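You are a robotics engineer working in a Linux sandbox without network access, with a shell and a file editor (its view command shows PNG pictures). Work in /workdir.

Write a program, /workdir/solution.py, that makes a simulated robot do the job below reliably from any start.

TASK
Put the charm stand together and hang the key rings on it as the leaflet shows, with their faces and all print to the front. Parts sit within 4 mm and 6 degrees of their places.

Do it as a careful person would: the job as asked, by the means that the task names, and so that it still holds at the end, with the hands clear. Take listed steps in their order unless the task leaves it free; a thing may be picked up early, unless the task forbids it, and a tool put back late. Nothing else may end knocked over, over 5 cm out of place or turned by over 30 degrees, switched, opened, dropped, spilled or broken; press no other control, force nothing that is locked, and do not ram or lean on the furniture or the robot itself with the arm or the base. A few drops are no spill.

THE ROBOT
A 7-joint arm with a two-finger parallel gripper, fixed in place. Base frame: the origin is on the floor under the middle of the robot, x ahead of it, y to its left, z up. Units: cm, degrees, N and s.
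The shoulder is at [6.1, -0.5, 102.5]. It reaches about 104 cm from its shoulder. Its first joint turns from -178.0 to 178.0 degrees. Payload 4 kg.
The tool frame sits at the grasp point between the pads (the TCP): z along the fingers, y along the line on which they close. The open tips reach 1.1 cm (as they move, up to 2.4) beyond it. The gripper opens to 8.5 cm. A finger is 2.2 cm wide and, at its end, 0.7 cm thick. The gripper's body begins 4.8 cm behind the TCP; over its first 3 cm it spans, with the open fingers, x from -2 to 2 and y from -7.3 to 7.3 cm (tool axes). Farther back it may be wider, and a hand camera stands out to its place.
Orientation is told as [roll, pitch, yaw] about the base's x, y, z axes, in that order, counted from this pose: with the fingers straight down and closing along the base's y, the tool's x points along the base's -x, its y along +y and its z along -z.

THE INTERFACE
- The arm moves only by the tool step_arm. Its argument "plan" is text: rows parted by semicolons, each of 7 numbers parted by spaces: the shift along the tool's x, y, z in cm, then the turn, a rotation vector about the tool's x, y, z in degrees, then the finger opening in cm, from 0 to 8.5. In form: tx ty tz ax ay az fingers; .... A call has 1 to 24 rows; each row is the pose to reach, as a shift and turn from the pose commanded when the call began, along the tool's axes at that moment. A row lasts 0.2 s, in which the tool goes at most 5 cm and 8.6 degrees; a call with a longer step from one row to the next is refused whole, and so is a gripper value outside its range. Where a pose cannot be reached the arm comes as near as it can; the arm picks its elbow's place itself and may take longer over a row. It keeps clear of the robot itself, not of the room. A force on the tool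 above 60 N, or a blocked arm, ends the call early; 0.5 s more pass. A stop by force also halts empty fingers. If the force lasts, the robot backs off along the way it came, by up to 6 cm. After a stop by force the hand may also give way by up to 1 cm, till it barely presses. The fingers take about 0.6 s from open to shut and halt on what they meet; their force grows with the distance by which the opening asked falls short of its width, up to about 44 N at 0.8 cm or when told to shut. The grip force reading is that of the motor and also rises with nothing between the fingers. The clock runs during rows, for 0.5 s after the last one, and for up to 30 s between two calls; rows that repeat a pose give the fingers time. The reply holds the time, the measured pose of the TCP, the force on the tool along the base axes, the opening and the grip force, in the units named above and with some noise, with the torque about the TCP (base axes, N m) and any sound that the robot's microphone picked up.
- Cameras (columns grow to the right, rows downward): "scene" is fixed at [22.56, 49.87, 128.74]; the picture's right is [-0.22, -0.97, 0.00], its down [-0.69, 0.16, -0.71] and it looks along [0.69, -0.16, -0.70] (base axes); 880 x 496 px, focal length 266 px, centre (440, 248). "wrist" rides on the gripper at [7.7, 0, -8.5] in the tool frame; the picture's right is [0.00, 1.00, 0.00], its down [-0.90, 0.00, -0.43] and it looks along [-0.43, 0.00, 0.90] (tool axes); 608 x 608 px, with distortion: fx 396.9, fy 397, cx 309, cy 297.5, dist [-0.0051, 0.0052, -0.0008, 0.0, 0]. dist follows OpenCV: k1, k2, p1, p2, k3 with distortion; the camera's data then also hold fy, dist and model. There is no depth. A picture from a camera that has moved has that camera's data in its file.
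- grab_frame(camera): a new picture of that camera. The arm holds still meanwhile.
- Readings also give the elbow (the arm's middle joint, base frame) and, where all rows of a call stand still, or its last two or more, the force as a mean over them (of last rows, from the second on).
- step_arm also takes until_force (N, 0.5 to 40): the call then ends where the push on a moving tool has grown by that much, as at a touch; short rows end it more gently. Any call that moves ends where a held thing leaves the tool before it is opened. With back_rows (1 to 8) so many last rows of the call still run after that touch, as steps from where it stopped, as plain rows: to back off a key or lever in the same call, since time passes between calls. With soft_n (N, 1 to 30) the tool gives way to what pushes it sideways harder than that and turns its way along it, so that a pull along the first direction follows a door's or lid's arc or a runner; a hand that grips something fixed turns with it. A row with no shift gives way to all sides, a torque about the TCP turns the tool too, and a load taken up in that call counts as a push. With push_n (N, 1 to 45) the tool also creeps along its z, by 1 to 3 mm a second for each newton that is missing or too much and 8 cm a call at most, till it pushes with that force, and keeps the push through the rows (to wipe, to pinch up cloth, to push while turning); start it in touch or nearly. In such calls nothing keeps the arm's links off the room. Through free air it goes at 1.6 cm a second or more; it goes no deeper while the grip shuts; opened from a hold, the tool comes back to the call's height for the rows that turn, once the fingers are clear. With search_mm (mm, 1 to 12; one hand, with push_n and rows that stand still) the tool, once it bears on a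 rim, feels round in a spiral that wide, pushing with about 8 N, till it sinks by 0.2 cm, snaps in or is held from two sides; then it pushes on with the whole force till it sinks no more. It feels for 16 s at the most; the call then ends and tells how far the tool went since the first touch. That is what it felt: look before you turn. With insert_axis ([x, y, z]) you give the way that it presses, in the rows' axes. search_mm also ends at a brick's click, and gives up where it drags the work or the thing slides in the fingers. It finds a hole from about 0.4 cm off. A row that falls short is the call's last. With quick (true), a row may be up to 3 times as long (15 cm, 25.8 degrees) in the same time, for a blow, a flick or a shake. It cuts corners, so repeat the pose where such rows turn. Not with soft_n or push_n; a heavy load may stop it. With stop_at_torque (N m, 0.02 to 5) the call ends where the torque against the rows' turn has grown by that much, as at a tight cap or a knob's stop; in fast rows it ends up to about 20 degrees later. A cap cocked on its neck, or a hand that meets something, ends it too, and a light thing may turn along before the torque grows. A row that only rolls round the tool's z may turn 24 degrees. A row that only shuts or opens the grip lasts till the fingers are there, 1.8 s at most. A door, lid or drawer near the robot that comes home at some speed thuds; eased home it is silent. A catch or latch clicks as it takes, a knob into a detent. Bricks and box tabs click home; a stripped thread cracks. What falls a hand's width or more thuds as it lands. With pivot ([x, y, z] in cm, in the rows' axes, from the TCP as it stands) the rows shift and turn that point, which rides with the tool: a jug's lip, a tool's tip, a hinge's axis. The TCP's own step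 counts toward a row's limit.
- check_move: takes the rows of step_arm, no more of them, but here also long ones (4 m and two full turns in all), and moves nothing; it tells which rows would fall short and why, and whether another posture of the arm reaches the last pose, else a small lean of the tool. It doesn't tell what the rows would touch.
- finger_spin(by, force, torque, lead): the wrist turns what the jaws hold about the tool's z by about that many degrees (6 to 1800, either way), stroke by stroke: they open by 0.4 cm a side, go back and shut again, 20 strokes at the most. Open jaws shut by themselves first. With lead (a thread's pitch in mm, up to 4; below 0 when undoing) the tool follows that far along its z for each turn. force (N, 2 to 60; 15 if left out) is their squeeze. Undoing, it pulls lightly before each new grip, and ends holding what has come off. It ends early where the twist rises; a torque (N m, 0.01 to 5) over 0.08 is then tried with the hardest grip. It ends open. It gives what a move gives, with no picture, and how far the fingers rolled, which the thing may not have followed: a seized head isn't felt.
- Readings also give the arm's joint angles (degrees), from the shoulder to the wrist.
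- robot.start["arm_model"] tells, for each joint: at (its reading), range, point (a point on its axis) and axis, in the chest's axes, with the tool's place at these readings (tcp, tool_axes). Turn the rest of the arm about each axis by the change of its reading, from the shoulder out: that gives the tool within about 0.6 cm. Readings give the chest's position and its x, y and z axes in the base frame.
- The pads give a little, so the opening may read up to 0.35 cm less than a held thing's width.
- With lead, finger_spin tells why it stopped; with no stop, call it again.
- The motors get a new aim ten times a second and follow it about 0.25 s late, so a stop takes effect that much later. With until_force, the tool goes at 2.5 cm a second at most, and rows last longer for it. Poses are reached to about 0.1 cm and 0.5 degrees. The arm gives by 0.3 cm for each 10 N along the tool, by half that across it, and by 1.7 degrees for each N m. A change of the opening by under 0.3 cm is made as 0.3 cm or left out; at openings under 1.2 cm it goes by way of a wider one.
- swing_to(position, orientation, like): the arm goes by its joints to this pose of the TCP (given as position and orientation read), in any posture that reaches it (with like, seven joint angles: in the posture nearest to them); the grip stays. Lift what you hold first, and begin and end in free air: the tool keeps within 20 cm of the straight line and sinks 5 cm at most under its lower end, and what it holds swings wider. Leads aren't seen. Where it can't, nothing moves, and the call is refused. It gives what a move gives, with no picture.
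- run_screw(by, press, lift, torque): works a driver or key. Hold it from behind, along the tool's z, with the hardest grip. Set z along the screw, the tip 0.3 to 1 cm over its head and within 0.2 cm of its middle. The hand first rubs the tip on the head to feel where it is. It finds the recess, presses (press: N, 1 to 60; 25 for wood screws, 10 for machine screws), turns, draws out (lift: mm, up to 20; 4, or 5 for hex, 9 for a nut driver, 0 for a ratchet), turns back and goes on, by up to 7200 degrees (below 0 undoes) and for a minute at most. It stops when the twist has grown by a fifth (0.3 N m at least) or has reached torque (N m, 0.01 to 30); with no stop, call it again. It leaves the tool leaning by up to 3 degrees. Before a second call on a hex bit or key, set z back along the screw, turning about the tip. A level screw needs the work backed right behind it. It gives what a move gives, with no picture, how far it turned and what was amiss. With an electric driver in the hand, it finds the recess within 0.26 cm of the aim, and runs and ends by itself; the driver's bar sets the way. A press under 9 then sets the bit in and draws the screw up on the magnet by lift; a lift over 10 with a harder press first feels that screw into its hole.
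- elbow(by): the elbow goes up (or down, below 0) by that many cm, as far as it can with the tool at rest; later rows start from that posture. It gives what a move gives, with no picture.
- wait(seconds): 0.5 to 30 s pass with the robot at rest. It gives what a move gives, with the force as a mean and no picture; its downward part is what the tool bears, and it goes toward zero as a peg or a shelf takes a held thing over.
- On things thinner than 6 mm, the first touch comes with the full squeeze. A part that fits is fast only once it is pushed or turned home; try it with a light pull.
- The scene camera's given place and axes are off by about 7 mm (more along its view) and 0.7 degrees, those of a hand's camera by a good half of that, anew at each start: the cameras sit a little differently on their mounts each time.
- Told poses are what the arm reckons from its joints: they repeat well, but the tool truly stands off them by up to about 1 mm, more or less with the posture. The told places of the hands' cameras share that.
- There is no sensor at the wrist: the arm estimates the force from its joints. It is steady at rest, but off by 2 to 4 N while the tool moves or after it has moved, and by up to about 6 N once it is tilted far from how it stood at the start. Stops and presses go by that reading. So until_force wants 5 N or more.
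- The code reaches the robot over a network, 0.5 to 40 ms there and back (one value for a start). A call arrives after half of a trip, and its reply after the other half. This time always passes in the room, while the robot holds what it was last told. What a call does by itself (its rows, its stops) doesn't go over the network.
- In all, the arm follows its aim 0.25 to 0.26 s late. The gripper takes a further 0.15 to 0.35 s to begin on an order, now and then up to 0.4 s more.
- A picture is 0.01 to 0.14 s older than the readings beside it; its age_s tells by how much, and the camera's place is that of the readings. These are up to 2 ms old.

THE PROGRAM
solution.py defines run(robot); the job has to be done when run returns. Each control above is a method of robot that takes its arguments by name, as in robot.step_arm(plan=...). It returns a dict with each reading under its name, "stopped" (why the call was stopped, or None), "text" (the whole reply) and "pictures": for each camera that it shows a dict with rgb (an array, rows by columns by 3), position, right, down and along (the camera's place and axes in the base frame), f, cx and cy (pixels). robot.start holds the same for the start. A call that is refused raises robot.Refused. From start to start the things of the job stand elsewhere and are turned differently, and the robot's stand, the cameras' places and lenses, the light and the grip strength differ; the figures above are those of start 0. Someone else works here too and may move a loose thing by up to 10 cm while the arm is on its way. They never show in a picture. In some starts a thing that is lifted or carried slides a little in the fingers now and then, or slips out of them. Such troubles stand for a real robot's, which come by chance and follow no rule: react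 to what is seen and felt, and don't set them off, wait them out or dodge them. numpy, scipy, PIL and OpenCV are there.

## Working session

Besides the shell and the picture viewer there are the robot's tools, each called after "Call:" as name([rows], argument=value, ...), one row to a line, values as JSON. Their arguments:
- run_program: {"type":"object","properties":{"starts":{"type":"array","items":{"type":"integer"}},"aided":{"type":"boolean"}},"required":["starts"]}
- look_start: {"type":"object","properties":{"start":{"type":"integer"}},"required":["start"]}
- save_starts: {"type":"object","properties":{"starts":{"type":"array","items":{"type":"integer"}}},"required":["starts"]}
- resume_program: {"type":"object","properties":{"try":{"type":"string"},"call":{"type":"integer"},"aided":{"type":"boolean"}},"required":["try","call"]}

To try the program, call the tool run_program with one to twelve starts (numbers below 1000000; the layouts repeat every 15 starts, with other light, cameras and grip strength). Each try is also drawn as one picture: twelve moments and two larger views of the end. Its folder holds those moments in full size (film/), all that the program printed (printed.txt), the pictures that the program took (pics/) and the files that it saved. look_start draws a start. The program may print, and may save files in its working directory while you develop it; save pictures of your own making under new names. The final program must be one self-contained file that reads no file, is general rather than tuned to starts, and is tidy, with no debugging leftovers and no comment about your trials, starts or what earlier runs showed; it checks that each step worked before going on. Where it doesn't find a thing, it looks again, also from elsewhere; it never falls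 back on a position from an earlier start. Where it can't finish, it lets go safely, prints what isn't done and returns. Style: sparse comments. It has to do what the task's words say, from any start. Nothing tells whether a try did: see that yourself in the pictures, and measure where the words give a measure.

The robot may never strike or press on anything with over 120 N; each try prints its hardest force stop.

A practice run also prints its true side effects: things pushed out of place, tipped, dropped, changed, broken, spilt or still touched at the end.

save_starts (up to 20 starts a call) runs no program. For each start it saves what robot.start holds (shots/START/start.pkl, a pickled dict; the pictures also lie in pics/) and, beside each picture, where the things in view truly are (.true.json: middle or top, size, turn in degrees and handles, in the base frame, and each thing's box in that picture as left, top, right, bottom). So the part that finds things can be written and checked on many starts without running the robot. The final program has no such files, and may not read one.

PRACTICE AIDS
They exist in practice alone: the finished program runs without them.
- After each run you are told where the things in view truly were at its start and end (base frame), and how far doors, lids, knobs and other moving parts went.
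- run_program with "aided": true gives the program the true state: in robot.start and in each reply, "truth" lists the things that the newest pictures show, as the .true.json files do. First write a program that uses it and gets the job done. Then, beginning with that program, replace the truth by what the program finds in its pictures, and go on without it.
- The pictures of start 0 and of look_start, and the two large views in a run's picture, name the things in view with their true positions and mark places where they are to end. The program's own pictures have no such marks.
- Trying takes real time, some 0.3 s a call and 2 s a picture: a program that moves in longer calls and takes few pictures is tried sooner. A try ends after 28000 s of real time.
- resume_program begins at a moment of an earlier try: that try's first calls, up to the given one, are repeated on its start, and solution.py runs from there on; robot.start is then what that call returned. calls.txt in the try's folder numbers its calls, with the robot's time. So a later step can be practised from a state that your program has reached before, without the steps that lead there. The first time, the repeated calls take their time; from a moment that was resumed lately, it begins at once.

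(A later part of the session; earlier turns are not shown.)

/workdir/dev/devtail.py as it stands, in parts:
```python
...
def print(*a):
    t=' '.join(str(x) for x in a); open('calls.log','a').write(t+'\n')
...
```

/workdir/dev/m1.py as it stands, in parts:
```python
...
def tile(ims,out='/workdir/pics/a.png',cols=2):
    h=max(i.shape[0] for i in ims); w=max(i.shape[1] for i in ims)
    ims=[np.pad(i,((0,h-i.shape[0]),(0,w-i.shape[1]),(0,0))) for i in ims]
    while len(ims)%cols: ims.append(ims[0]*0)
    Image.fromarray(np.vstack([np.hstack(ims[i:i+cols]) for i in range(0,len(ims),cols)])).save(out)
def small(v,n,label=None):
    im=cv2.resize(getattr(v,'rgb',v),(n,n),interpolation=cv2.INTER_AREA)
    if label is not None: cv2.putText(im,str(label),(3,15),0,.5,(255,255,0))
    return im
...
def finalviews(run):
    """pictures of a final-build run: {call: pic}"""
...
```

Call:
run_program(starts=[248,249,250,251,252,253,254,255,256,257,258,259])

```text
start 248: the program ran to its end; ended at 683 s after 464 calls; force stops 0; side effects: none; picture: runs/054_start248/film.png
truly, at the start (base frame, cm): slotted stand base middle [65.7, 33.0, 75.2], turned -44.0 degrees; stepped side panel middle [76.6, 17.6, 85.4], turned -39.0 degrees; stepped side panel middle [82.4, 12.8, 85.4], turned -39.0 degrees; peg rail middle [52.6, 49.8, 76.1], turned 47.0 degrees; peg rail middle [48.2, 53.9, 76.1], turned 47.0 degrees; header sign middle [42.8, 58.9, 78.4], turned 47.0 degrees; price tag middle [72.3, 6.3, 76.5], turned -12.0 degrees; pink clay dish middle [67.7, -5.0, 75.1], turned 126.0 degrees; green clay dish middle [101.3, 13.1, 75.1], turned -131.0 degrees; orange cat key ring middle [43.4, 20.7, 77.3], turned -35.0 degrees; green cat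 key ring middle [58.5, 9.9, 77.3], turned -35.0 degrees; orange cat key ring middle [48.4, 17.1, 77.3], turned -35.0 degrees; green cat key ring middle [53.5, 13.5, 77.3], turned -35.0 degrees; blue bear key ring middle [51.9, 22.0, 77.3], turned -35.0 degrees; yellow bear key ring middle [56.9, 18.4, 77.3], turned -35.0 degrees; blue bear key ring middle [62.0, 14.8, 77.3], turned -35.0 degrees
truly, at the end (base frame, cm): slotted stand base middle [62.8, 31.8, 75.2], turned -30.0 degrees; stepped side panel middle [74.0, 28.9, 85.4], turned -29.0 degrees; stepped side panel middle [54.6, 40.0, 85.4], turned -30.0 degrees; peg rail middle [64.1, 34.2, 95.1], turned -30.0 degrees; peg rail middle [62.2, 30.7, 86.3], turned -30.0 degrees; header sign middle [66.1, 37.6, 97.5], turned -30.0 degrees; price tag middle [59.5, 26.2, 77.5], turned -30.0 degrees; pink clay dish middle [54.7, 30.2, 77.0], turned 156.0 degrees; green clay dish middle [65.5, 24.0, 77.0], turned -56.0 degrees; orange cat key ring middle [64.1, 29.1, 84.4], turned -29.0 degrees; green cat key ring middle [68.3, 26.5, 84.4], turned -29.0 degrees; orange cat key ring middle [55.5, 34.1, 84.4], turned -29.0 degrees; green cat key ring middle [59.8, 31.5, 84.4], turned -33.0 degrees; blue bear key ring middle [57.4, 37.4, 93.2], turned -32.0 degrees; yellow bear key ring middle [61.7, 35.1, 93.2], turned -29.0 degrees; blue bear key ring middle [66.0, 32.7, 93.2], turned -30.0 degrees
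The stand is built and the key rings are hung.

start 249: the program ran to its end; ended at 763 s after 537 calls; force stops 0; side effects: none; picture: runs/054_start249/film.png
truly, at the start (base frame, cm): slotted stand base middle [56.2, 38.9, 75.2], turned -3.0 degrees; stepped side panel middle [75.0, 25.1, 85.4], turned -48.0 degrees; stepped side panel middle [80.1, 19.4, 85.4], turned -48.0 degrees; peg rail middle [33.8, 46.8, 76.1], turned 44.0 degrees; peg rail middle [29.6, 51.2, 76.1], turned 44.0 degrees; header sign middle [24.6, 56.5, 78.4], turned 44.0 degrees; price tag middle [61.6, 8.7, 76.5], turned -23.0 degrees; pink clay dish middle [70.5, -6.5, 75.1], turned 152.0 degrees; green clay dish middle [82.9, 8.2, 75.1], turned -160.0 degrees; orange cat key ring middle [26.8, 26.3, 77.3], turned -48.0 degrees; green cat key ring middle [39.2, 12.5, 77.3], turned -48.0 degrees; orange cat key ring middle [30.9, 21.7, 77.3], turned -48.0 degrees; green cat key ring middle [35.1, 17.1, 77.3], turned -48.0 degrees; blue bear key ring middle [35.4, 25.7, 77.3], turned -48.0 degrees; yellow bear key ring middle [39.5, 21.1, 77.3], turned -48.0 degrees; blue bear key ring middle [43.7, 16.5, 77.3], turned -48.0 degrees
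truly, at the end (base frame, cm): slotted stand base middle [56.3, 39.2, 75.2], turned -3.0 degrees; stepped side panel middle [67.7, 41.7, 85.4], turned -3.0 degrees; stepped side panel middle [45.3, 42.7, 85.4], turned -3.0 degrees; peg rail middle [56.4, 41.9, 95.1], turned -3.0 degrees; peg rail middle [56.3, 37.9, 86.3], turned -3.0 degrees; header sign middle [56.6, 45.8, 97.5], turned -3.0 degrees; price tag middle [56.1, 32.6, 77.5], turned -3.0 degrees; pink clay dish middle [49.8, 34.1, 77.0], turned -152.0 degrees; green clay dish middle [62.4, 33.5, 77.0], turned -101.0 degrees; orange cat key ring middle [48.8, 38.0, 84.4], turned -4.0 degrees; green cat key ring middle [53.8, 37.7, 84.4], turned -4.0 degrees; orange cat key ring middle [58.8, 37.3, 84.4], turned 0.0 degrees; green cat key ring middle [63.8, 37.1, 84.4], turned -4.0 degrees; blue bear key ring middle [58.9, 41.3, 93.2], turned -4.0 degrees; yellow bear key ring middle [63.8, 41.2, 93.2], turned -3.0 degrees; blue bear key ring middle [48.9, 41.9, 93.2], turned -5.0 degrees
The stand is built and the key rings are hung.

start 250: the program ran to its end; ended at 794 s after 548 calls; force stops 0; side effects: none; picture: runs/054_start250/film.png
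truly, at the start (base frame, cm): slotted stand base middle [66.3, 41.8, 75.2], turned 166.0 degrees; stepped side panel middle [82.4, 21.9, 85.4], turned -77.0 degrees; stepped side panel middle [84.1, 14.5, 85.4], turned -77.0 degrees; peg rail middle [44.4, 49.7, 76.1], turned 43.0 degrees; peg rail middle [40.3, 54.1, 76.1], turned 43.0 degrees; header sign middle [35.3, 59.5, 78.4], turned 43.0 degrees; price tag middle [73.0, 7.7, 76.5], turned -62.0 degrees; pink clay dish middle [67.0, 0.7, 75.1], turned -153.0 degrees; green clay dish middle [76.8, -6.2, 75.1], turned 99.0 degrees; orange cat key ring middle [44.2, 24.4, 77.3], turned -47.0 degrees; green cat key ring middle [56.9, 10.8, 77.3], turned -47.0 degrees; orange cat key ring middle [48.4, 19.8, 77.3], turned -47.0 degrees; green cat key ring middle [52.7, 15.3, 77.3], turned -47.0 degrees; blue bear key ring middle [52.8, 23.9, 77.3], turned -47.0 degrees; yellow bear key ring middle [57.0, 19.4, 77.3], turned -47.0 degrees; blue bear key ring middle [61.3, 14.9, 77.3], turned -47.0 degrees
truly, at the end (base frame, cm): slotted stand base middle [63.7, 42.4, 75.2], turned -2.0 degrees; stepped side panel middle [75.1, 45.0, 85.4], turned -2.0 degrees; stepped side panel middle [52.7, 45.7, 85.4], turned -2.0 degrees; peg rail middle [63.8, 45.1, 95.1], turned -2.0 degrees; peg rail middle [63.7, 41.1, 86.3], turned -2.0 degrees; header sign middle [64.0, 49.0, 97.5], turned -2.0 degrees; price tag middle [63.5, 35.8, 77.5], turned -1.0 degrees; pink clay dish middle [57.3, 37.1, 77.0], turned -98.0 degrees; green clay dish middle [69.8, 36.7, 77.0], turned 161.0 degrees; orange cat key ring middle [66.2, 40.5, 84.4], turned -1.0 degrees; green cat key ring middle [71.1, 40.3, 84.4], turned -3.0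 degrees; orange cat key ring middle [56.1, 40.9, 84.4], turned -2.0 degrees; green cat key ring middle [61.2, 40.7, 84.4], turned -1.0 degrees; blue bear key ring middle [56.2, 44.9, 93.2], turned -4.0 degrees; yellow bear key ring middle [61.4, 44.6, 93.2], turned -5.0 degrees; blue bear key ring middle [66.2, 44.5, 93.2], turned -2.0 degrees
The stand is built and the key rings are hung.

start 251: the program ran to its end; ended at 741 s after 517 calls; force stops 0; side effects: none; picture: runs/054_start251/film.png
truly, at the start (base frame, cm): slotted stand base middle [62.3, 33.5, 75.2], turned 133.0 degrees; stepped side panel middle [86.0, 31.3, 85.4], turned -48.0 degrees; stepped side panel middle [91.0, 25.6, 85.4], turned -48.0 degrees; peg rail middle [39.9, 43.3, 76.1], turned 21.0 degrees; peg rail middle [37.7, 48.8, 76.1], turned 21.0 degrees; header sign middle [35.0, 55.7, 78.4], turned 21.0 degrees; price tag middle [78.1, 19.9, 76.5], turned -70.0 degrees; pink clay dish middle [72.9, 8.9, 75.1], turned -91.0 degrees; green clay dish middle [74.6, -7.4, 75.1], turned -120.0 degrees; orange cat key ring middle [45.0, 24.1, 77.3], turned -53.0 degrees; green cat key ring middle [56.2, 9.3, 77.3], turned -53.0 degrees; orange cat key ring middle [48.7, 19.2, 77.3], turned -53.0 degrees; green cat key ring middle [52.5, 14.2, 77.3], turned -53.0 degrees; blue bear key ring middle [53.5, 22.8, 77.3], turned -53.0 degrees; yellow bear key ring middle [57.3, 17.8, 77.3], turned -53.0 degrees; blue bear key ring middle [61.0, 12.9, 77.3], turned -53.0 degrees
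truly, at the end (base frame, cm): slotted stand base middle [66.5, 37.9, 75.2], turned -10.0 degrees; stepped side panel middle [78.1, 38.8, 85.4], turned -10.0 degrees; stepped side panel middle [56.0, 42.8, 85.4], turned -10.0 degrees; peg rail middle [67.0, 40.5, 95.1], turned -10.0 degrees; peg rail middle [66.3, 36.6, 86.3], turned -10.0 degrees; header sign middle [67.7, 44.4, 97.5], turned -10.0 degrees; price tag middle [65.4, 31.4, 77.5], turned -10.0 degrees; pink clay dish middle [59.3, 33.7, 77.0], turned -44.0 degrees; green clay dish middle [71.8, 31.5, 77.1], turned -67.0 degrees; orange cat key ring middle [58.8, 37.5, 84.4], turned -10.0 degrees; green cat key ring middle [63.7, 36.7, 84.4], turned -10.0 degrees; orange cat key ring middle [68.6, 35.8, 84.4], turned -10.0 degrees; green cat key ring middle [73.5, 34.8, 84.4], turned -10.0 degrees; blue bear key ring middle [59.5, 41.4, 93.2], turned -13.0 degrees; yellow bear key ring middle [64.4, 40.6, 93.2], turned -11.0 degrees; blue bear key ring middle [69.4, 39.7, 93.2], turned -11.0 degrees
The stand is built and the key rings are hung.

start 252: the program ran to its end; ended at 701 s after 491 calls; force stops 0; side effects: none; picture: runs/054_start252/film.png
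truly, at the start (base frame, cm): slotted stand base middle [65.3, 41.8, 75.2], turned -49.0 degrees; stepped side panel middle [74.8, 20.4, 85.4], turned -26.0 degrees; stepped side panel middle [81.6, 17.0, 85.4], turned -26.0 degrees; peg rail middle [46.1, 48.1, 76.1], turned 48.0 degrees; peg rail middle [41.7, 52.2, 76.1], turned 48.0 degrees; header sign middle [36.3, 57.1, 78.4], turned 48.0 degrees; price tag middle [69.3, 9.0, 76.5], turned -6.0 degrees; pink clay dish middle [76.3, -2.0, 75.1], turned -163.0 degrees; green clay dish middle [53.7, 29.6, 75.1], turned 95.0 degrees; orange cat key ring middle [34.2, 24.1, 77.3], turned -37.0 degrees; green cat key ring middle [49.1, 12.9, 77.3], turned -37.0 degrees; orange cat key ring middle [39.1, 20.4, 77.3], turned -37.0 degrees; green cat key ring middle [44.1, 16.6, 77.3], turned -37.0 degrees; blue bear key ring middle [42.8, 25.1, 77.3], turned -37.0 degrees; yellow bear key ring middle [47.7, 21.4, 77.3], turned -37.0 degrees; blue bear key ring middle [52.7, 17.7, 77.3], turned -37.0 degrees
truly, at the end (base frame, cm): slotted stand base middle [62.6, 41.0, 75.2], turned -14.0 degrees; stepped side panel middle [74.2, 41.2, 85.4], turned -14.0 degrees; stepped side panel middle [52.4, 46.6, 85.4], turned -14.0 degrees; peg rail middle [63.2, 43.6, 95.1], turned -14.0 degrees; peg rail middle [62.2, 39.7, 86.3], turned -14.0 degrees; header sign middle [64.1, 47.4, 97.5], turned -14.0 degrees; price tag middle [61.0, 34.6, 77.5], turned -13.0 degrees; pink clay dish middle [55.1, 37.3, 77.0], turned -119.0 degrees; green clay dish middle [67.3, 34.2, 77.0], turned 160.0 degrees; orange cat key ring middle [64.6, 38.6, 84.4], turned -16.0 degrees; green cat key ring middle [59.7, 39.9, 84.4],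 turned -14.0 degrees; orange cat key ring middle [54.8, 41.1, 84.4], turned -14.0 degrees; green cat key ring middle [69.4, 37.5, 84.4], turned -13.0 degrees; blue bear key ring middle [65.5, 42.6, 93.2], turned -13.0 degrees; yellow bear key ring middle [60.7, 43.7, 93.2], turned -16.0 degrees; blue bear key ring middle [55.8, 44.8, 93.2], turned -16.0 degrees
The stand is built and the key rings are hung.

start 253: the program ran to its end; ended at 730 s after 495 calls; force stops 0; side effects: none; picture: runs/054_start253/film.png
truly, at the start (base frame, cm): slotted stand base middle [71.5, 27.9, 75.2], turned -127.0 degrees; stepped side panel middle [75.6, 6.4, 85.4], turned -42.0 degrees; stepped side panel middle [81.2, 1.3, 85.4], turned -42.0 degrees; peg rail middle [48.4, 34.0, 76.1], turned 51.0 degrees; peg rail middle [43.8, 37.8, 76.1], turned 51.0 degrees; header sign middle [38.1, 42.4, 78.4], turned 51.0 degrees; price tag middle [70.0, -8.8, 76.5], turned -51.0 degrees; pink clay dish middle [73.8, -18.7, 75.1], turned -19.0 degrees; green clay dish middle [89.3, -4.4, 75.1], turned 52.0 degrees; orange cat key ring middle [41.1, 12.5, 77.3], turned -43.0 degrees; green cat key ring middle [54.6, -0.3, 77.3], turned -43.0 degrees; orange cat key ring middle [45.6, 8.2, 77.3], turned -43.0 degrees; green cat key ring middle [50.1, 4.0, 77.3], turned -43.0 degrees; blue bear key ring middle [49.7, 12.6, 77.3], turned -43.0 degrees; yellow bear key ring middle [54.2, 8.4, 77.3], turned -43.0 degrees; blue bear key ring middle [58.7, 4.1, 77.3], turned -43.0 degrees
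truly, at the end (base frame, cm): slotted stand base middle [65.7, 26.1, 75.2], turned -33.0 degrees; stepped side panel middle [76.8, 22.6, 85.4], turned -33.0 degrees; stepped side panel middle [57.9, 34.7, 85.4], turned -33.0 degrees; peg rail middle [67.2, 28.4, 95.1], turned -33.0 degrees; peg rail middle [65.0, 25.1, 86.3], turned -33.0 degrees; header sign middle [69.3, 31.7, 97.5], turned -33.0 degrees; price tag middle [62.1, 20.6, 77.5], turned -33.0 degrees; pink clay dish middle [57.6, 24.9, 77.0], turned 12.0 degrees; green clay dish middle [68.0, 18.2, 77.0], turned 79.0 degrees; orange cat key ring middle [67.0, 23.3, 84.4], turned -32.0 degrees; green cat key ring middle [71.2, 20.6, 84.4], turned -33.0 degrees; orange cat key ring middle [58.6, 28.7, 84.4], turned -33.0 degrees; green cat key ring middle [62.8, 26.0, 84.4], turned -33.0 degrees; blue bear key ring middle [69.1, 26.8, 93.2], turned -32.0 degrees; yellow bear key ring middle [64.8, 29.4, 93.2], turned -35.0 degrees; blue bear key ring middle [60.6, 32.0, 93.2], turned -36.0 degrees
Trouble: the load slipped out of the fingers.
The stand is built and the key rings are hung.

start 254: the program ran to its end; ended at 740 s after 513 calls; force stops 0; side effects: none; picture: runs/054_start254/film.png
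truly, at the start (base frame, cm): slotted stand base middle [61.3, 37.9, 75.2], turned 60.0 degrees; stepped side panel middle [76.7, 20.1, 85.4], turned -49.0 degrees; stepped side panel middle [81.7, 14.4, 85.4], turned -49.0 degrees; peg rail middle [34.8, 38.4, 76.1], turned 32.0 degrees; peg rail middle [31.6, 43.5, 76.1], turned 32.0 degrees; header sign middle [27.8, 49.8, 78.4], turned 32.0 degrees; price tag middle [65.7, 7.5, 76.5], turned -20.0 degrees; pink clay dish middle [82.1, 3.6, 75.1], turned 70.0 degrees; green clay dish middle [68.1, -8.3, 75.1], turned -157.0 degrees; orange cat key ring middle [39.8, 20.5, 77.3], turned -42.0 degrees; green cat key ring middle [53.6, 8.0, 77.3], turned -42.0 degrees; orange cat key ring middle [44.4, 16.3, 77.3], turned -42.0 degrees; green cat key ring middle [49.0, 12.2, 77.3], turned -42.0 degrees; blue bear key ring middle [48.4, 20.8, 77.3], turned -42.0 degrees; yellow bear key ring middle [53.0, 16.6, 77.3], turned -42.0 degrees; blue bear key ring middle [57.6, 12.4, 77.3], turned -42.0 degrees
truly, at the end (base frame, cm): slotted stand base middle [62.4, 38.5, 75.2], turned -13.0 degrees; stepped side panel middle [74.0, 38.9, 85.4], turned -13.0 degrees; stepped side panel middle [52.2, 44.0, 85.4], turned -13.0 degrees; peg rail middle [63.0, 41.2, 95.1], turned -13.0 degrees; peg rail middle [62.1, 37.3, 86.3], turned -13.0 degrees; header sign middle [63.9, 45.0, 97.5], turned -13.0 degrees; price tag middle [60.9, 32.1, 77.5], turned -14.0 degrees; pink clay dish middle [55.0, 34.7, 77.0], turned 105.0 degrees; green clay dish middle [67.2, 31.8, 77.0], turned -104.0 degrees; orange cat key ring middle [54.6, 38.6, 84.4], turned -16.0 degrees; green cat key ring middle [59.5, 37.3, 84.4], turned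 -14.0 degrees; orange cat key ring middle [64.5, 36.2, 84.4], turned -13.0 degrees; green cat key ring middle [69.3, 35.1, 84.4], turned -13.0 degrees; blue bear key ring middle [65.3, 40.2, 93.2], turned -14.0 degrees; yellow bear key ring middle [60.4, 41.3, 93.2], turned -13.0 degrees; blue bear key ring middle [55.5, 42.4, 93.2], turned -15.0 degrees
The stand is built and the key rings are hung.

start 255: the program ran to its end; ended at 654 s after 471 calls; force stops 0; side effects: none; picture: runs/054_start255/film.png
truly, at the start (base frame, cm): slotted stand base middle [64.3, 31.9, 75.2], turned -32.0 degrees; stepped side panel middle [84.2, 20.0, 85.4], turned -74.0 degrees; stepped side panel middle [86.2, 12.7, 85.4], turned -74.0 degrees; peg rail middle [43.1, 41.3, 76.1], turned 41.0 degrees; peg rail middle [39.1, 45.9, 76.1], turned 41.0 degrees; header sign middle [34.3, 51.4, 78.4], turned 41.0 degrees; price tag middle [69.1, 5.0, 76.5], turned -45.0 degrees; pink clay dish middle [73.6, -7.9, 75.1], turned -110.0 degrees; green clay dish middle [67.1, -2.8, 75.1], turned 66.0 degrees; orange cat key ring middle [44.4, 19.3, 77.3], turned -44.0 degrees; green cat key ring middle [57.7, 6.3, 77.3], turned -44.0 degrees; orange cat key ring middle [48.9, 14.9, 77.3], turned -44.0 degrees; green cat key ring middle [53.3, 10.6, 77.3], turned -44.0 degrees; blue bear key ring middle [53.1, 19.2, 77.3], turned -44.0 degrees; yellow bear key ring middle [57.5, 14.9, 77.3], turned -44.0 degrees; blue bear key ring middle [61.9, 10.5, 77.3], turned -44.0 degrees
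truly, at the end (base frame, cm): slotted stand base middle [64.4, 32.0, 75.2], turned -32.0 degrees; stepped side panel middle [75.5, 28.7, 85.4], turned -32.0 degrees; stepped side panel middle [56.5, 40.5, 85.4], turned -32.0 degrees; peg rail middle [65.8, 34.3, 95.1], turned -32.0 degrees; peg rail middle [63.7, 30.9, 86.3], turned -32.0 degrees; header sign middle [67.9, 37.7, 97.5], turned -32.0 degrees; price tag middle [60.9, 26.4, 77.5], turned -32.0 degrees; pink clay dish middle [56.2, 30.7, 77.0], turned -83.0 degrees; green clay dish middle [66.8, 24.1, 77.0], turned 95.0 degrees; orange cat key ring middle [65.5, 29.2, 84.4], turned -31.0 degrees; green cat key ring middle [69.8, 26.6, 84.4], turned -32.0 degrees; orange cat key ring middle [57.0, 34.5, 84.4], turned -33.0 degrees; green cat key ring middle [61.2, 31.9, 84.4], turned -34.0 degrees; blue bear key ring middle [59.2, 38.0, 93.2], turned -32.0 degrees; yellow bear key ring middle [63.5, 35.3, 93.2], turned -34.0 degrees; blue bear key ring middle [67.8, 32.6, 93.2], turned -30.0 degrees
The stand is built and the key rings are hung.

start 256: the program ran to its end; ended at 694 s after 496 calls; force stops 0; side effects: none; picture: runs/054_start256/film.png
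truly, at the start (base frame, cm): slotted stand base middle [62.4, 38.4, 75.2], turned 62.0 degrees; stepped side panel middle [73.6, 18.0, 85.4], turned -39.0 degrees; stepped side panel middle [79.6, 13.3, 85.4], turned -39.0 degrees; peg rail middle [32.8, 38.3, 76.1], turned 50.0 degrees; peg rail middle [28.2, 42.1, 76.1], turned 50.0 degrees; header sign middle [22.6, 46.8, 78.4], turned 50.0 degrees; price tag middle [57.2, 9.4, 76.5], turned -31.0 degrees; pink clay dish middle [73.6, 0.7, 75.1], turned -130.0 degrees; green clay dish middle [51.5, -0.5, 75.1], turned 35.0 degrees; orange cat key ring middle [32.0, 21.8, 77.3], turned -27.0 degrees; green cat key ring middle [48.5, 13.3, 77.3], turned -27.0 degrees; orange cat key ring middle [37.5, 19.0, 77.3], turned -27.0 degrees; green cat key ring middle [43.0, 16.1, 77.3], turned -27.0 degrees; blue bear key ring middle [40.3, 24.3, 77.3], turned -27.0 degrees; yellow bear key ring middle [45.8, 21.4, 77.3], turned -27.0 degrees; blue bear key ring middle [51.3, 18.6, 77.3], turned -27.0 degrees
truly, at the end (base frame, cm): slotted stand base middle [61.5, 39.5, 75.2], turned -12.0 degrees; stepped side panel middle [73.1, 40.1, 85.4], turned -12.0 degrees; stepped side panel middle [51.2, 44.9, 85.4], turned -12.0 degrees; peg rail middle [62.1, 42.2, 95.1], turned -12.0 degrees; peg rail middle [61.2, 38.3, 86.3], turned -12.0 degrees; header sign middle [62.9, 46.0, 97.5], turned -12.0 degrees; price tag middle [60.1, 33.1, 77.5], turned -12.0 degrees; pink clay dish middle [54.3, 35.6, 77.0], turned -83.0 degrees; green clay dish middle [66.5, 32.9, 77.0], turned 66.0 degrees; orange cat key ring middle [63.6, 37.3, 84.4], turned -13.0 degrees; green cat key ring middle [58.6, 38.4, 84.4], turned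 -13.0 degrees; orange cat key ring middle [53.7, 39.5, 84.4], turned -12.0 degrees; green cat key ring middle [68.5, 36.2, 84.4], turned -11.0 degrees; blue bear key ring middle [64.5, 41.2, 93.2], turned -12.0 degrees; yellow bear key ring middle [59.5, 42.3, 93.2], turned -13.0 degrees; blue bear key ring middle [54.7, 43.3, 93.2], turned -16.0 degrees
The stand is built and the key rings are hung.

start 257: the program ran to its end; ended at 712 s after 485 calls; force stops 0; side effects: none; picture: runs/054_start257/film.png
truly, at the start (base frame, cm): slotted stand base middle [66.0, 36.2, 75.2], turned -162.0 degrees; stepped side panel middle [73.7, 17.1, 85.4], turned -44.0 degrees; stepped side panel middle [79.1, 11.8, 85.4], turned -44.0 degrees; peg rail middle [45.9, 48.0, 76.1], turned 42.0 degrees; peg rail middle [41.9, 52.5, 76.1], turned 42.0 degrees; header sign middle [37.0, 58.0, 78.4], turned 42.0 degrees; price tag middle [60.1, 1.7, 76.5], turned -59.0 degrees; pink clay dish middle [92.6, 8.0, 75.1], turned 76.0 degrees; green clay dish middle [81.3, -1.3, 75.1], turned -35.0 degrees; orange cat key ring middle [37.6, 19.2, 77.3], turned -30.0 degrees; green cat key ring middle [53.8, 10.1, 77.3], turned -30.0 degrees; orange cat key ring middle [43.0, 16.2, 77.3], turned -30.0 degrees; green cat key ring middle [48.4, 13.1, 77.3], turned -30.0 degrees; blue bear key ring middle [46.0, 21.4, 77.3], turned -30.0 degrees; yellow bear key ring middle [51.4, 18.3, 77.3], turned -30.0 degrees; blue bear key ring middle [56.8, 15.3, 77.3], turned -30.0 degrees
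truly, at the end (base frame, cm): slotted stand base middle [61.2, 34.4, 75.2], turned -23.0 degrees; stepped side panel middle [72.7, 32.9, 85.4], turned -23.0 degrees; stepped side panel middle [52.0, 41.5, 85.4], turned -23.0 degrees; peg rail middle [62.2, 36.9, 95.1], turned -23.0 degrees; peg rail middle [60.7, 33.2, 86.3], turned -23.0 degrees; header sign middle [63.7, 40.5, 97.5], turned -23.0 degrees; price tag middle [58.7, 28.3, 77.5], turned -23.0 degrees; pink clay dish middle [53.4, 31.8, 77.0], turned 113.0 degrees; green clay dish middle [64.8, 27.0, 77.0], turned 2.0 degrees; orange cat key ring middle [62.9, 31.9, 84.4], turned -23.0 degrees; green cat key ring middle [67.5, 29.9, 84.4], turned -23.0 degrees; orange cat key ring middle [53.7, 35.7, 84.4], turned -22.0 degrees; green cat key ring middle [58.3, 33.7, 84.4], turned -24.0 degrees; blue bear key ring middle [55.0, 39.4, 93.2], turned -25.0 degrees; yellow bear key ring middle [59.7, 37.6, 93.2], turned -23.0 degrees; blue bear key ring middle [64.4, 35.6, 93.2], turned -23.0 degrees
The stand is built and the key rings are hung.

start 258: the program ran to its end; ended at 780 s after 523 calls; force stops 0; side effects: none; picture: runs/054_start258/film.png
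truly, at the start (base frame, cm): slotted stand base middle [56.7, 32.2, 75.2], turned 162.0 degrees; stepped side panel middle [76.2, 17.2, 85.4], turned -43.0 degrees; stepped side panel middle [81.7, 12.0, 85.4], turned -43.0 degrees; peg rail middle [35.5, 42.3, 76.1], turned 41.0 degrees; peg rail middle [31.5, 46.8, 76.1], turned 41.0 degrees; header sign middle [26.7, 52.3, 78.4], turned 41.0 degrees; price tag middle [68.2, 2.9, 76.5], turned -17.0 degrees; pink clay dish middle [58.6, -5.3, 75.1], turned 91.0 degrees; green clay dish middle [76.1, -4.5, 75.1], turned 163.0 degrees; orange cat key ring middle [37.2, 18.7, 77.3], turned -55.0 degrees; green cat key ring middle [47.8, 3.4, 77.3], turned -55.0 degrees; orange cat key ring middle [40.7, 13.6, 77.3], turned -55.0 degrees; green cat key ring middle [44.2, 8.5, 77.3], turned -55.0 degrees; blue bear key ring middle [45.7, 17.0, 77.3], turned -55.0 degrees; yellow bear key ring middle [49.2, 11.9, 77.3], turned -55.0 degrees; blue bear key ring middle [52.7, 6.8, 77.3], turned -55.0 degrees
truly, at the end (base frame, cm): slotted stand base middle [57.0, 32.5, 75.2], turned -20.0 degrees; stepped side panel middle [68.5, 31.4, 85.4], turned -20.0 degrees; stepped side panel middle [47.5, 39.2, 85.4], turned -20.0 degrees; peg rail middle [57.9, 35.0, 95.1], turned -20.0 degrees; peg rail middle [56.5, 31.3, 86.3], turned -20.0 degrees; header sign middle [59.2, 38.7, 97.5], turned -20.0 degrees; price tag middle [54.7, 26.3, 77.5], turned -20.0 degrees; pink clay dish middle [49.1, 29.6, 77.1], turned 125.0 degrees; green clay dish middle [61.0, 25.2, 77.0], turned -163.0 degrees; orange cat key ring middle [49.3, 33.4, 84.4], turned -20.0 degrees; green cat key ring middle [63.3, 28.3, 84.4], turned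 -20.0 degrees; orange cat key ring middle [58.7, 29.9, 84.4], turned -20.0 degrees; green cat key ring middle [54.0, 31.8, 84.4], turned -20.0 degrees; blue bear key ring middle [60.1, 33.7, 93.2], turned -23.0 degrees; yellow bear key ring middle [64.8, 32.0, 93.2], turned -20.0 degrees; blue bear key ring middle [50.7, 37.2, 93.2], turned -20.0 degrees
The stand is built and the key rings are hung.

start 259: the program ran to its end; ended at 941 s after 643 calls; force stops 0; side effects: none; picture: runs/054_start259/film.png
truly, at the start (base frame, cm): slotted stand base middle [66.1, 30.3, 75.2], turned 40.0 degrees; stepped side panel middle [81.0, 14.9, 85.4], turned -17.0 degrees; stepped side panel middle [88.2, 12.7, 85.4], turned -17.0 degrees; peg rail middle [42.5, 33.9, 76.1], turned 48.0 degrees; peg rail middle [38.0, 37.9, 76.1], turned 48.0 degrees; header sign middle [32.5, 42.8, 78.4], turned 48.0 degrees; price tag middle [75.6, -2.4, 76.5], turned -77.0 degrees; pink clay dish middle [67.7, 6.2, 75.1], turned -79.0 degrees; green clay dish middle [79.6, -16.0, 75.1], turned 131.0 degrees; orange cat key ring middle [42.6, 11.9, 77.3], turned -47.0 degrees; green cat key ring middle [55.4, -1.6, 77.3], turned -47.0 degrees; orange cat key ring middle [46.9, 7.4, 77.3], turned -47.0 degrees; green cat key ring middle [51.1, 2.9, 77.3], turned -47.0 degrees; blue bear key ring middle [51.2, 11.5, 77.3], turned -47.0 degrees; yellow bear key ring middle [55.5, 7.0, 77.3], turned -47.0 degrees; blue bear key ring middle [59.7, 2.5, 77.3], turned -47.0 degrees
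truly, at the end (base frame, cm): slotted stand base middle [65.5, 32.3, 75.2], turned -19.0 degrees; stepped side panel middle [77.1, 31.6, 85.4], turned -19.0 degrees; stepped side panel middle [55.8, 38.8, 85.4], turned -19.0 degrees; peg rail middle [66.3, 34.9, 95.1], turned -19.0 degrees; peg rail middle [65.1, 31.1, 86.3], turned -19.0 degrees; header sign middle [67.6, 38.6, 97.5], turned -19.0 degrees; price tag middle [63.4, 26.1, 77.5], turned -19.0 degrees; pink clay dish middle [57.8, 29.2, 77.0], turned -73.0 degrees; green clay dish middle [69.7, 25.1, 77.0], turned 174.0 degrees; orange cat key ring middle [67.4, 29.9, 84.4], turned -19.0 degrees; green cat key ring middle [72.0, 28.3, 84.4], turned -19.0 degrees; orange cat key ring middle [57.8, 33.0, 84.4], turned -21.0 degrees; green cat key ring middle [62.5, 31.6, 84.4], turned -21.0 degrees; blue bear key ring middle [59.1, 37.1, 93.2], turned -22.0 degrees; yellow bear key ring middle [63.8, 35.4, 93.2], turned -21.0 degrees; blue bear key ring middle [68.6, 33.7, 93.2], turned -22.0 degrees
Trouble: the green key ring does not hang square.
The stand is built and the key rings are hung.
```

```bash
cd /workdir/dev && cat > t131.py <<'E'
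D={
248:"62.8 31.8 -30|74.0 28.9;54.6 40.0;64.1 34.2;62.2 30.7;66.1 37.6;59.5 26.2;54.7 30.2;65.5 24.0|64.1 29.1 -29;68.3 26.5 -29;55.5 34.1 -29;59.8 31.5 -33;57.4 37.4 -32;61.7 35.1 -29;66.0 32.7 -30",
249:"56.3 39.2 -3|67.7 41.7;45.3 42.7;56.4 41.9;56.3 37.9;56.6 45.8;56.1 32.6;49.8 34.1;62.4 33.5|48.8 38.0 -4;53.8 37.7 -4;58.8 37.3 0;63.8 37.1 -4;58.9 41.3 -4;63.8 41.2 -3;48.9 41.9 -5",
250:"63.7 42.4 -2|75.1 45.0;52.7 45.7;63.8 45.1;63.7 41.1;64.0 49.0;63.5 35.8;57.3 37.1;69.8 36.7|66.2 40.5 -1;71.1 40.3 -3;56.1 40.9 -2;61.2 40.7 -1;56.2 44.9 -4;61.4 44.6 -5;66.2 44.5 -2",
251:"66.5 37.9 -10|78.1 38.8;56.0 42.8;67.0 40.5;66.3 36.6;67.7 44.4;65.4 31.4;59.3 33.7;71.8 31.5|58.8 37.5 -10;63.7 36.7 -10;68.6 35.8 -10;73.5 34.8 -10;59.5 41.4 -13;64.4 40.6 -11;69.4 39.7 -11",
252:"62.6 41.0 -14|74.2 41.2;52.4 46.6;63.2 43.6;62.2 39.7;64.1 47.4;61.0 34.6;55.1 37.3;67.3 34.2|64.6 38.6 -16;59.7 39.9 -14;54.8 41.1 -14;69.4 37.5 -13;65.5 42.6 -13;60.7 43.7 -16;55.8 44.8 -16",
253:"65.7 26.1 -33|76.8 22.6;57.9 34.7;67.2 28.4;65.0 25.1;69.3 31.7;62.1 20.6;57.6 24.9;68.0 18.2|67.0 23.3 -32;71.2 20.6 -33;58.6 28.7 -33;62.8 26.0 -33;69.1 26.8 -32;64.8 29.4 -35;60.6 32.0 -36",
254:"62.4 38.5 -13|74.0 38.9;52.2 44.0;63.0 41.2;62.1 37.3;63.9 45.0;60.9 32.1;55.0 34.7;67.2 31.8|54.6 38.6 -16;59.5 37.3 -14;64.5 36.2 -13;69.3 35.1 -13;65.3 40.2 -14;60.4 41.3 -13;55.5 42.4 -15",
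255:"64.4 32.0 -32|75.5 28.7;56.5 40.5;65.8 34.3;63.7 30.9;67.9 37.7;60.9 26.4;56.2 30.7;66.8 24.1|65.5 29.2 -31;69.8 26.6 -32;57.0 34.5 -33;61.2 31.9 -34;59.2 38.0 -32;63.5 35.3 -34;67.8 32.6 -30",
256:"61.5 39.5 -12|73.1 40.1;51.2 44.9;62.1 42.2;61.2 38.3;62.9 46.0;60.1 33.1;54.3 35.6;66.5 32.9|63.6 37.3 -13;58.6 38.4 -13;53.7 39.5 -12;68.5 36.2 -11;64.5 41.2 -12;59.5 42.3 -13;54.7 43.3 -16",
257:"61.2 34.4 -23|72.7 32.9;52.0 41.5;62.2 36.9;60.7 33.2;63.7 40.5;58.7 28.3;53.4 31.8;64.8 27.0|62.9 31.9 -23;67.5 29.9 -23;53.7 35.7 -22;58.3 33.7 -24;55.0 39.4 -25;59.7 37.6 -23;64.4 35.6 -23",
258:"57.0 32.5 -20|68.5 31.4;47.5 39.2;57.9 35.0;56.5 31.3;59.2 38.7;54.7 26.3;49.1 29.6;61.0 25.2|49.3 33.4 -20;63.3 28.3 -20;58.7 29.9 -20;54.0 31.8 -20;60.1 33.7 -23;64.8 32.0 -20;50.7 37.2 -20",
259:"65.5 32.3 -19|77.1 31.6;55.8 38.8;66.3 34.9;65.1 31.1;67.6 38.6;63.4 26.1;57.8 29.2;69.7 25.1|67.4 29.9 -19;72.0 28.3 -19;57.8 33.0 -21;62.5 31.6 -21;59.1 37.1 -22;63.8 35.4 -21;68.6 33.7 -22",
}
if __name__=='__main__':
    import t123,t124
    t123.go(D); t124.go('054',D)
E
python3 t131.py; ls ../runs/054_start253 ../runs/054_start253/pics | head -30; sed -n 1,12p ../runs/054_start253/calls.txt
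```

```text
248 parts 0.13 rings [0.04 0.22 0.05 0.09 0.15 0.09 0.17] yaw 3.2
249 parts 0.17 rings [0.15 0.09 0.14 0.13 0.12 0.1  0.04] yaw 2.6
250 parts 0.13 rings [0.16 0.2  0.08 0.12 0.1  0.24 0.17] yaw 3.2
251 parts 0.21 rings [0.1  0.04 0.06 0.15 0.13 0.07 0.05] yaw 2.7
252 parts 0.22 rings [0.18 0.11 0.14 0.11 0.11 0.17 0.28] yaw 2.1
253 parts 0.14 rings [0.11 0.1  0.12 0.11 0.09 0.05 0.11] yaw 3.4
254 parts 0.18 rings [0.12 0.17 0.11 0.07 0.07 0.1  0.15] yaw 2.8
255 parts 0.11 rings [0.16 0.09 0.15 0.2  0.09 0.01 0.08] yaw 2.2
256 parts 0.16 rings [0.04 0.1  0.12 0.07 0.07 0.06 0.09] yaw 3.6
257 parts 0.11 rings [0.03 0.08 0.08 0.13 0.17 0.12 0.01] yaw 2.4
258 parts 0.2 rings [0.17 0.15 0.18 0.08 0.13 0.08 0.13] yaw 2.6
259 parts 0.14 rings [0.07 0.07 0.13 0.13 0.2  0.12 0.02] yaw 3.3
248 ['0.13cm 2.5deg fit 0.87', '0.08cm 2.9deg fit 0.91']
249 ['0.12cm 2.2deg fit 0.92', '0.08cm 2.4deg fit 0.92']
250 ['0.17cm 3.4deg fit 0.82', '0.17cm 2.7deg fit 0.79']
251 ['0.10cm 1.7deg fit 0.88', '0.13cm 2.6deg fit 0.85']
252 ['0.15cm 2.7deg fit 0.84', '0.20cm 2.6deg fit 0.85']
253 ['0.18cm 3.0deg fit 0.87', '0.14cm 3.7deg fit 0.82']
254 ['0.17cm 2.0deg fit 0.87', '0.09cm 2.2deg fit 0.89']
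255 ['0.06cm 3.1deg fit 0.83', '0.17cm 2.1deg fit 0.85']
256 ['0.14cm 1.8deg fit 0.90', '0.09cm 2.4deg fit 0.86']
257 ['0.12cm 1.7deg fit 0.87', '0.08cm 1.4deg fit 0.85']
258 ['0.14cm 1.2deg fit 0.84', '0.04cm 1.0deg fit 0.81']
259 ['0.13cm 3.0deg fit 0.88', '0.11cm 1.4deg fit 0.86']
../runs/054_start253:
calls.txt
film
film.png
pics
printed.txt
solution.py

../runs/054_start253/pics:
000_scene.json
000_scene.png
000_wrist.json
000_wrist.png
006_wrist.json
006_wrist.png
010_wrist.json
010_wrist.png
013_wrist.json
013_wrist.png
017_wrist.json
017_wrist.png
020_wrist.json
020_wrist.png
021_wrist.json
021_wrist.png
027_wrist.json
027_wrist.png
030_wrist.json
030_wrist.png
034_wrist.json
1 2.1 s step_arm
2 10.9 s swing_to
3 10.9 s check_move
4 15.1 s step_arm
5 15.1 s grab_frame
6 15.2 s check_move
7 17.7 s step_arm
8 17.8 s grab_frame
9 17.8 s check_move
10 20.8 s step_arm
11 20.8 s grab_frame
12 20.8 s check_move
```

```bash
cd /workdir/dev && cat > t132.py <<'E'
from m1 import *
for run in ('053_start243','054_start253','054_start259'):
    P=finalviews(run); ks=sorted(P)
    print(run,len(ks))
    if run.endswith('259'):
        print(' '.join(f"{k}:{P[k]['position'][2]:.0f}" for k in ks if k>330))
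    else:
        print(' '.join(f"{k}:({P[k]['position'][0]:.0f},{P[k]['position'][1]:.0f},{P[k]['position'][2]:.0f})" for k in ks if 60<k<260))
E
python3 t132.py
```

```text
053_start243 142
61:(68,9,98) 65:(72,13,98) 68:(64,25,100) 70:(65,28,97) 76:(65,28,94) 79:(63,23,99) 83:(74,4,98) 87:(78,8,97) 90:(42,32,100) 92:(43,34,97) 100:(42,29,98) 105:(27,45,95) 109:(26,44,92) 112:(50,35,107) 114:(49,35,103) 117:(49,35,98) 120:(50,35,105) 123:(48,13,103) 127:(34,43,96) 142:(34,20,105) 145:(28,31,110) 148:(33,39,112) 152:(34,43,96) 156:(37,45,93) 159:(57,37,117) 161:(59,37,113) 166:(56,38,115) 169:(49,13,109) 173:(26,52,99) 177:(29,54,96) 180:(58,40,120) 182:(59,39,116) 185:(59,39,112) 188:(56,40,118) 199:(48,13,110) 211:(56,-6,94) 215:(59,-5,92) 218:(47,29,96) 220:(48,31,92) 225:(45,27,96) 229:(73,-6,94) 233:(77,-4,92) 236:(58,25,96) 238:(60,27,92) 243:(57,24,96) 247:(65,-6,93) 251:(67,-0,93) 254:(51,21,95) 256:(52,24,93)
054_start253 133
62:(77,-3,97) 65:(53,28,100) 67:(55,30,97) 75:(52,25,98) 79:(46,42,95) 83:(46,43,92) 86:(70,23,107) 88:(71,23,103) 93:(70,24,105) 96:(54,8,103) 100:(47,34,96) 104:(49,37,93) 108:(68,29,116) 110:(70,28,113) 113:(70,28,108) 116:(68,30,115) 119:(54,7,109) 123:(36,40,99) 127:(38,43,96) 132:(35,20,105) 135:(30,31,110) 138:(36,39,112) 150:(36,39,99) 154:(38,43,97) 157:(68,32,120) 159:(70,31,116) 164:(67,33,118) 167:(54,8,110) 171:(71,-20,94) 175:(74,-18,92) 178:(56,24,96) 180:(58,25,92) 185:(55,23,96) 189:(86,-5,94) 193:(90,-4,92) 196:(67,17,95) 198:(68,19,92) 201:(68,19,90) 204:(65,16,96) 208:(71,-8,96) 212:(73,-7,93) 215:(63,22,97) 217:(64,24,93) 222:(64,24,90) 225:(62,21,97) 229:(44,7,95) 233:(44,7,93) 236:(55,22,98) 238:(56,25,97) 243:(54,23,101) 247:(47,1,95) 251:(47,1,92) 254:(58,18,98) 256:(59,20,97)
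054_start259 153
331:98 340:98 346:98 355:98 361:98 367:98 376:98 382:98 388:98 394:98 400:98 406:98 415:98 421:98 427:98 433:98 439:98 442:98 448:98 451:98 457:98 460:98 463:98 466:98 469:98 473:95 477:92 480:107 482:106 487:109 491:95 495:92 498:107 500:106 505:109 509:95 513:92 516:107 518:106 523:109 527:95 531:93 534:107 536:106 541:112 544:98 547:98 550:98 553:98 556:107 562:107 568:107 574:107 577:107 583:107 589:107 592:107 598:107 601:107 607:107 613:107 616:98 619:98 622:98 625:98 628:107 631:107 634:107 637:107
```

View /workdir/pics/a.png

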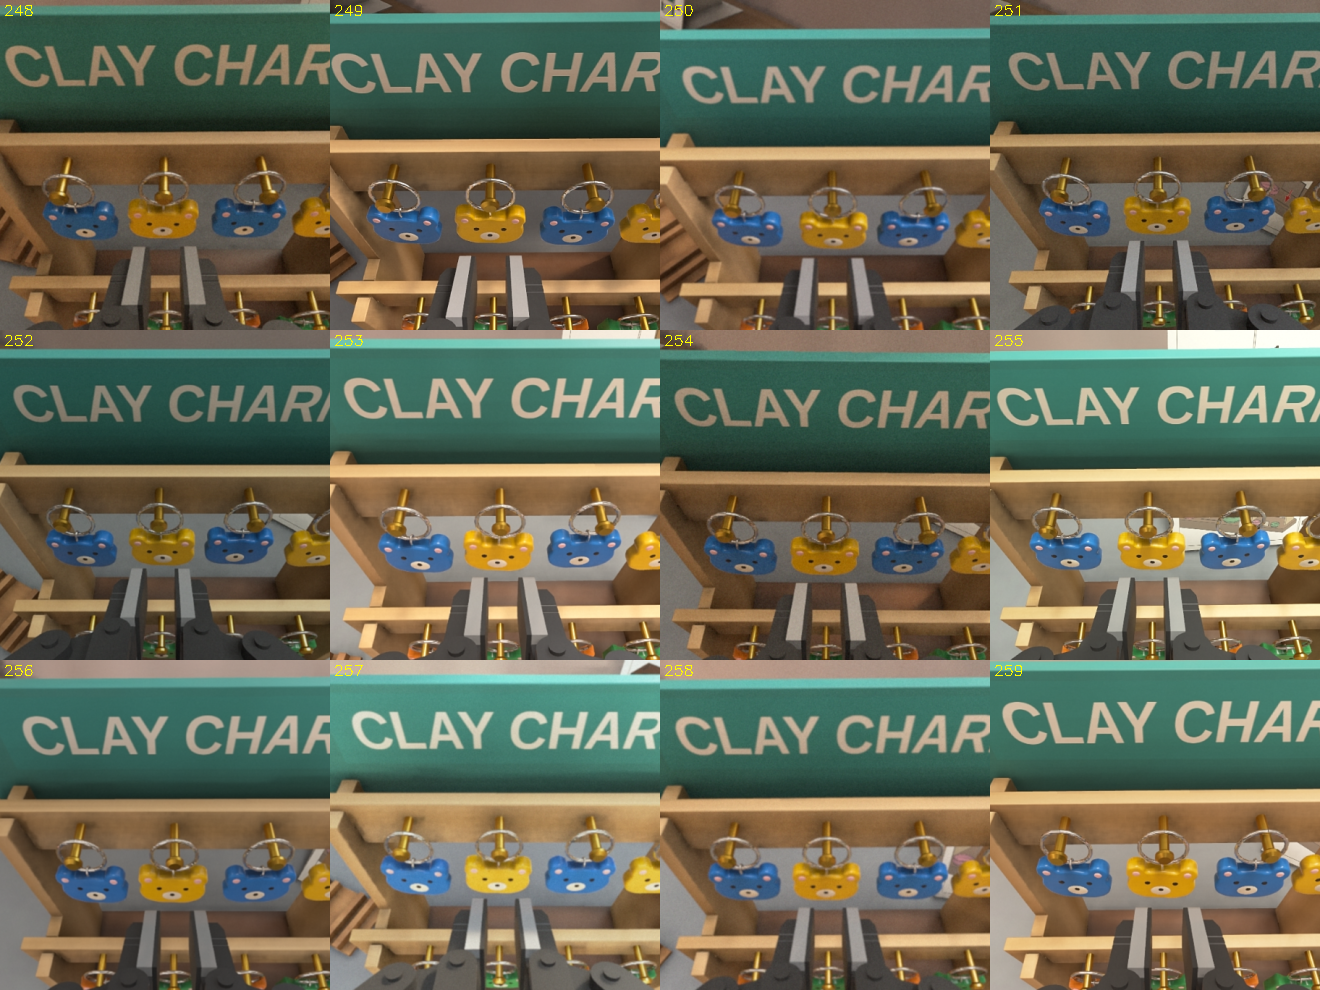

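```bash
cd /workdir/dev && cat > t133.py <<'E'
from m1 import *
ims=[]
for run,cs in (('053_start243',(127,142,145,148)),('054_start253',(127,132,135,138)),('054_start259',(340,346,355,361,367,376,388,400,415,421,427,433))):
    P=finalviews(run)
    for c in cs:
        im=np.array(P[c]['rgb'])
        if run.endswith('259'): im=np.array(im[130:400,170:440])
        ims.append(small(im,300,run[-3:]+':'+str(c)))
tile(ims,cols=4)
E
python3 t133.py
```

```text
(no output)
```

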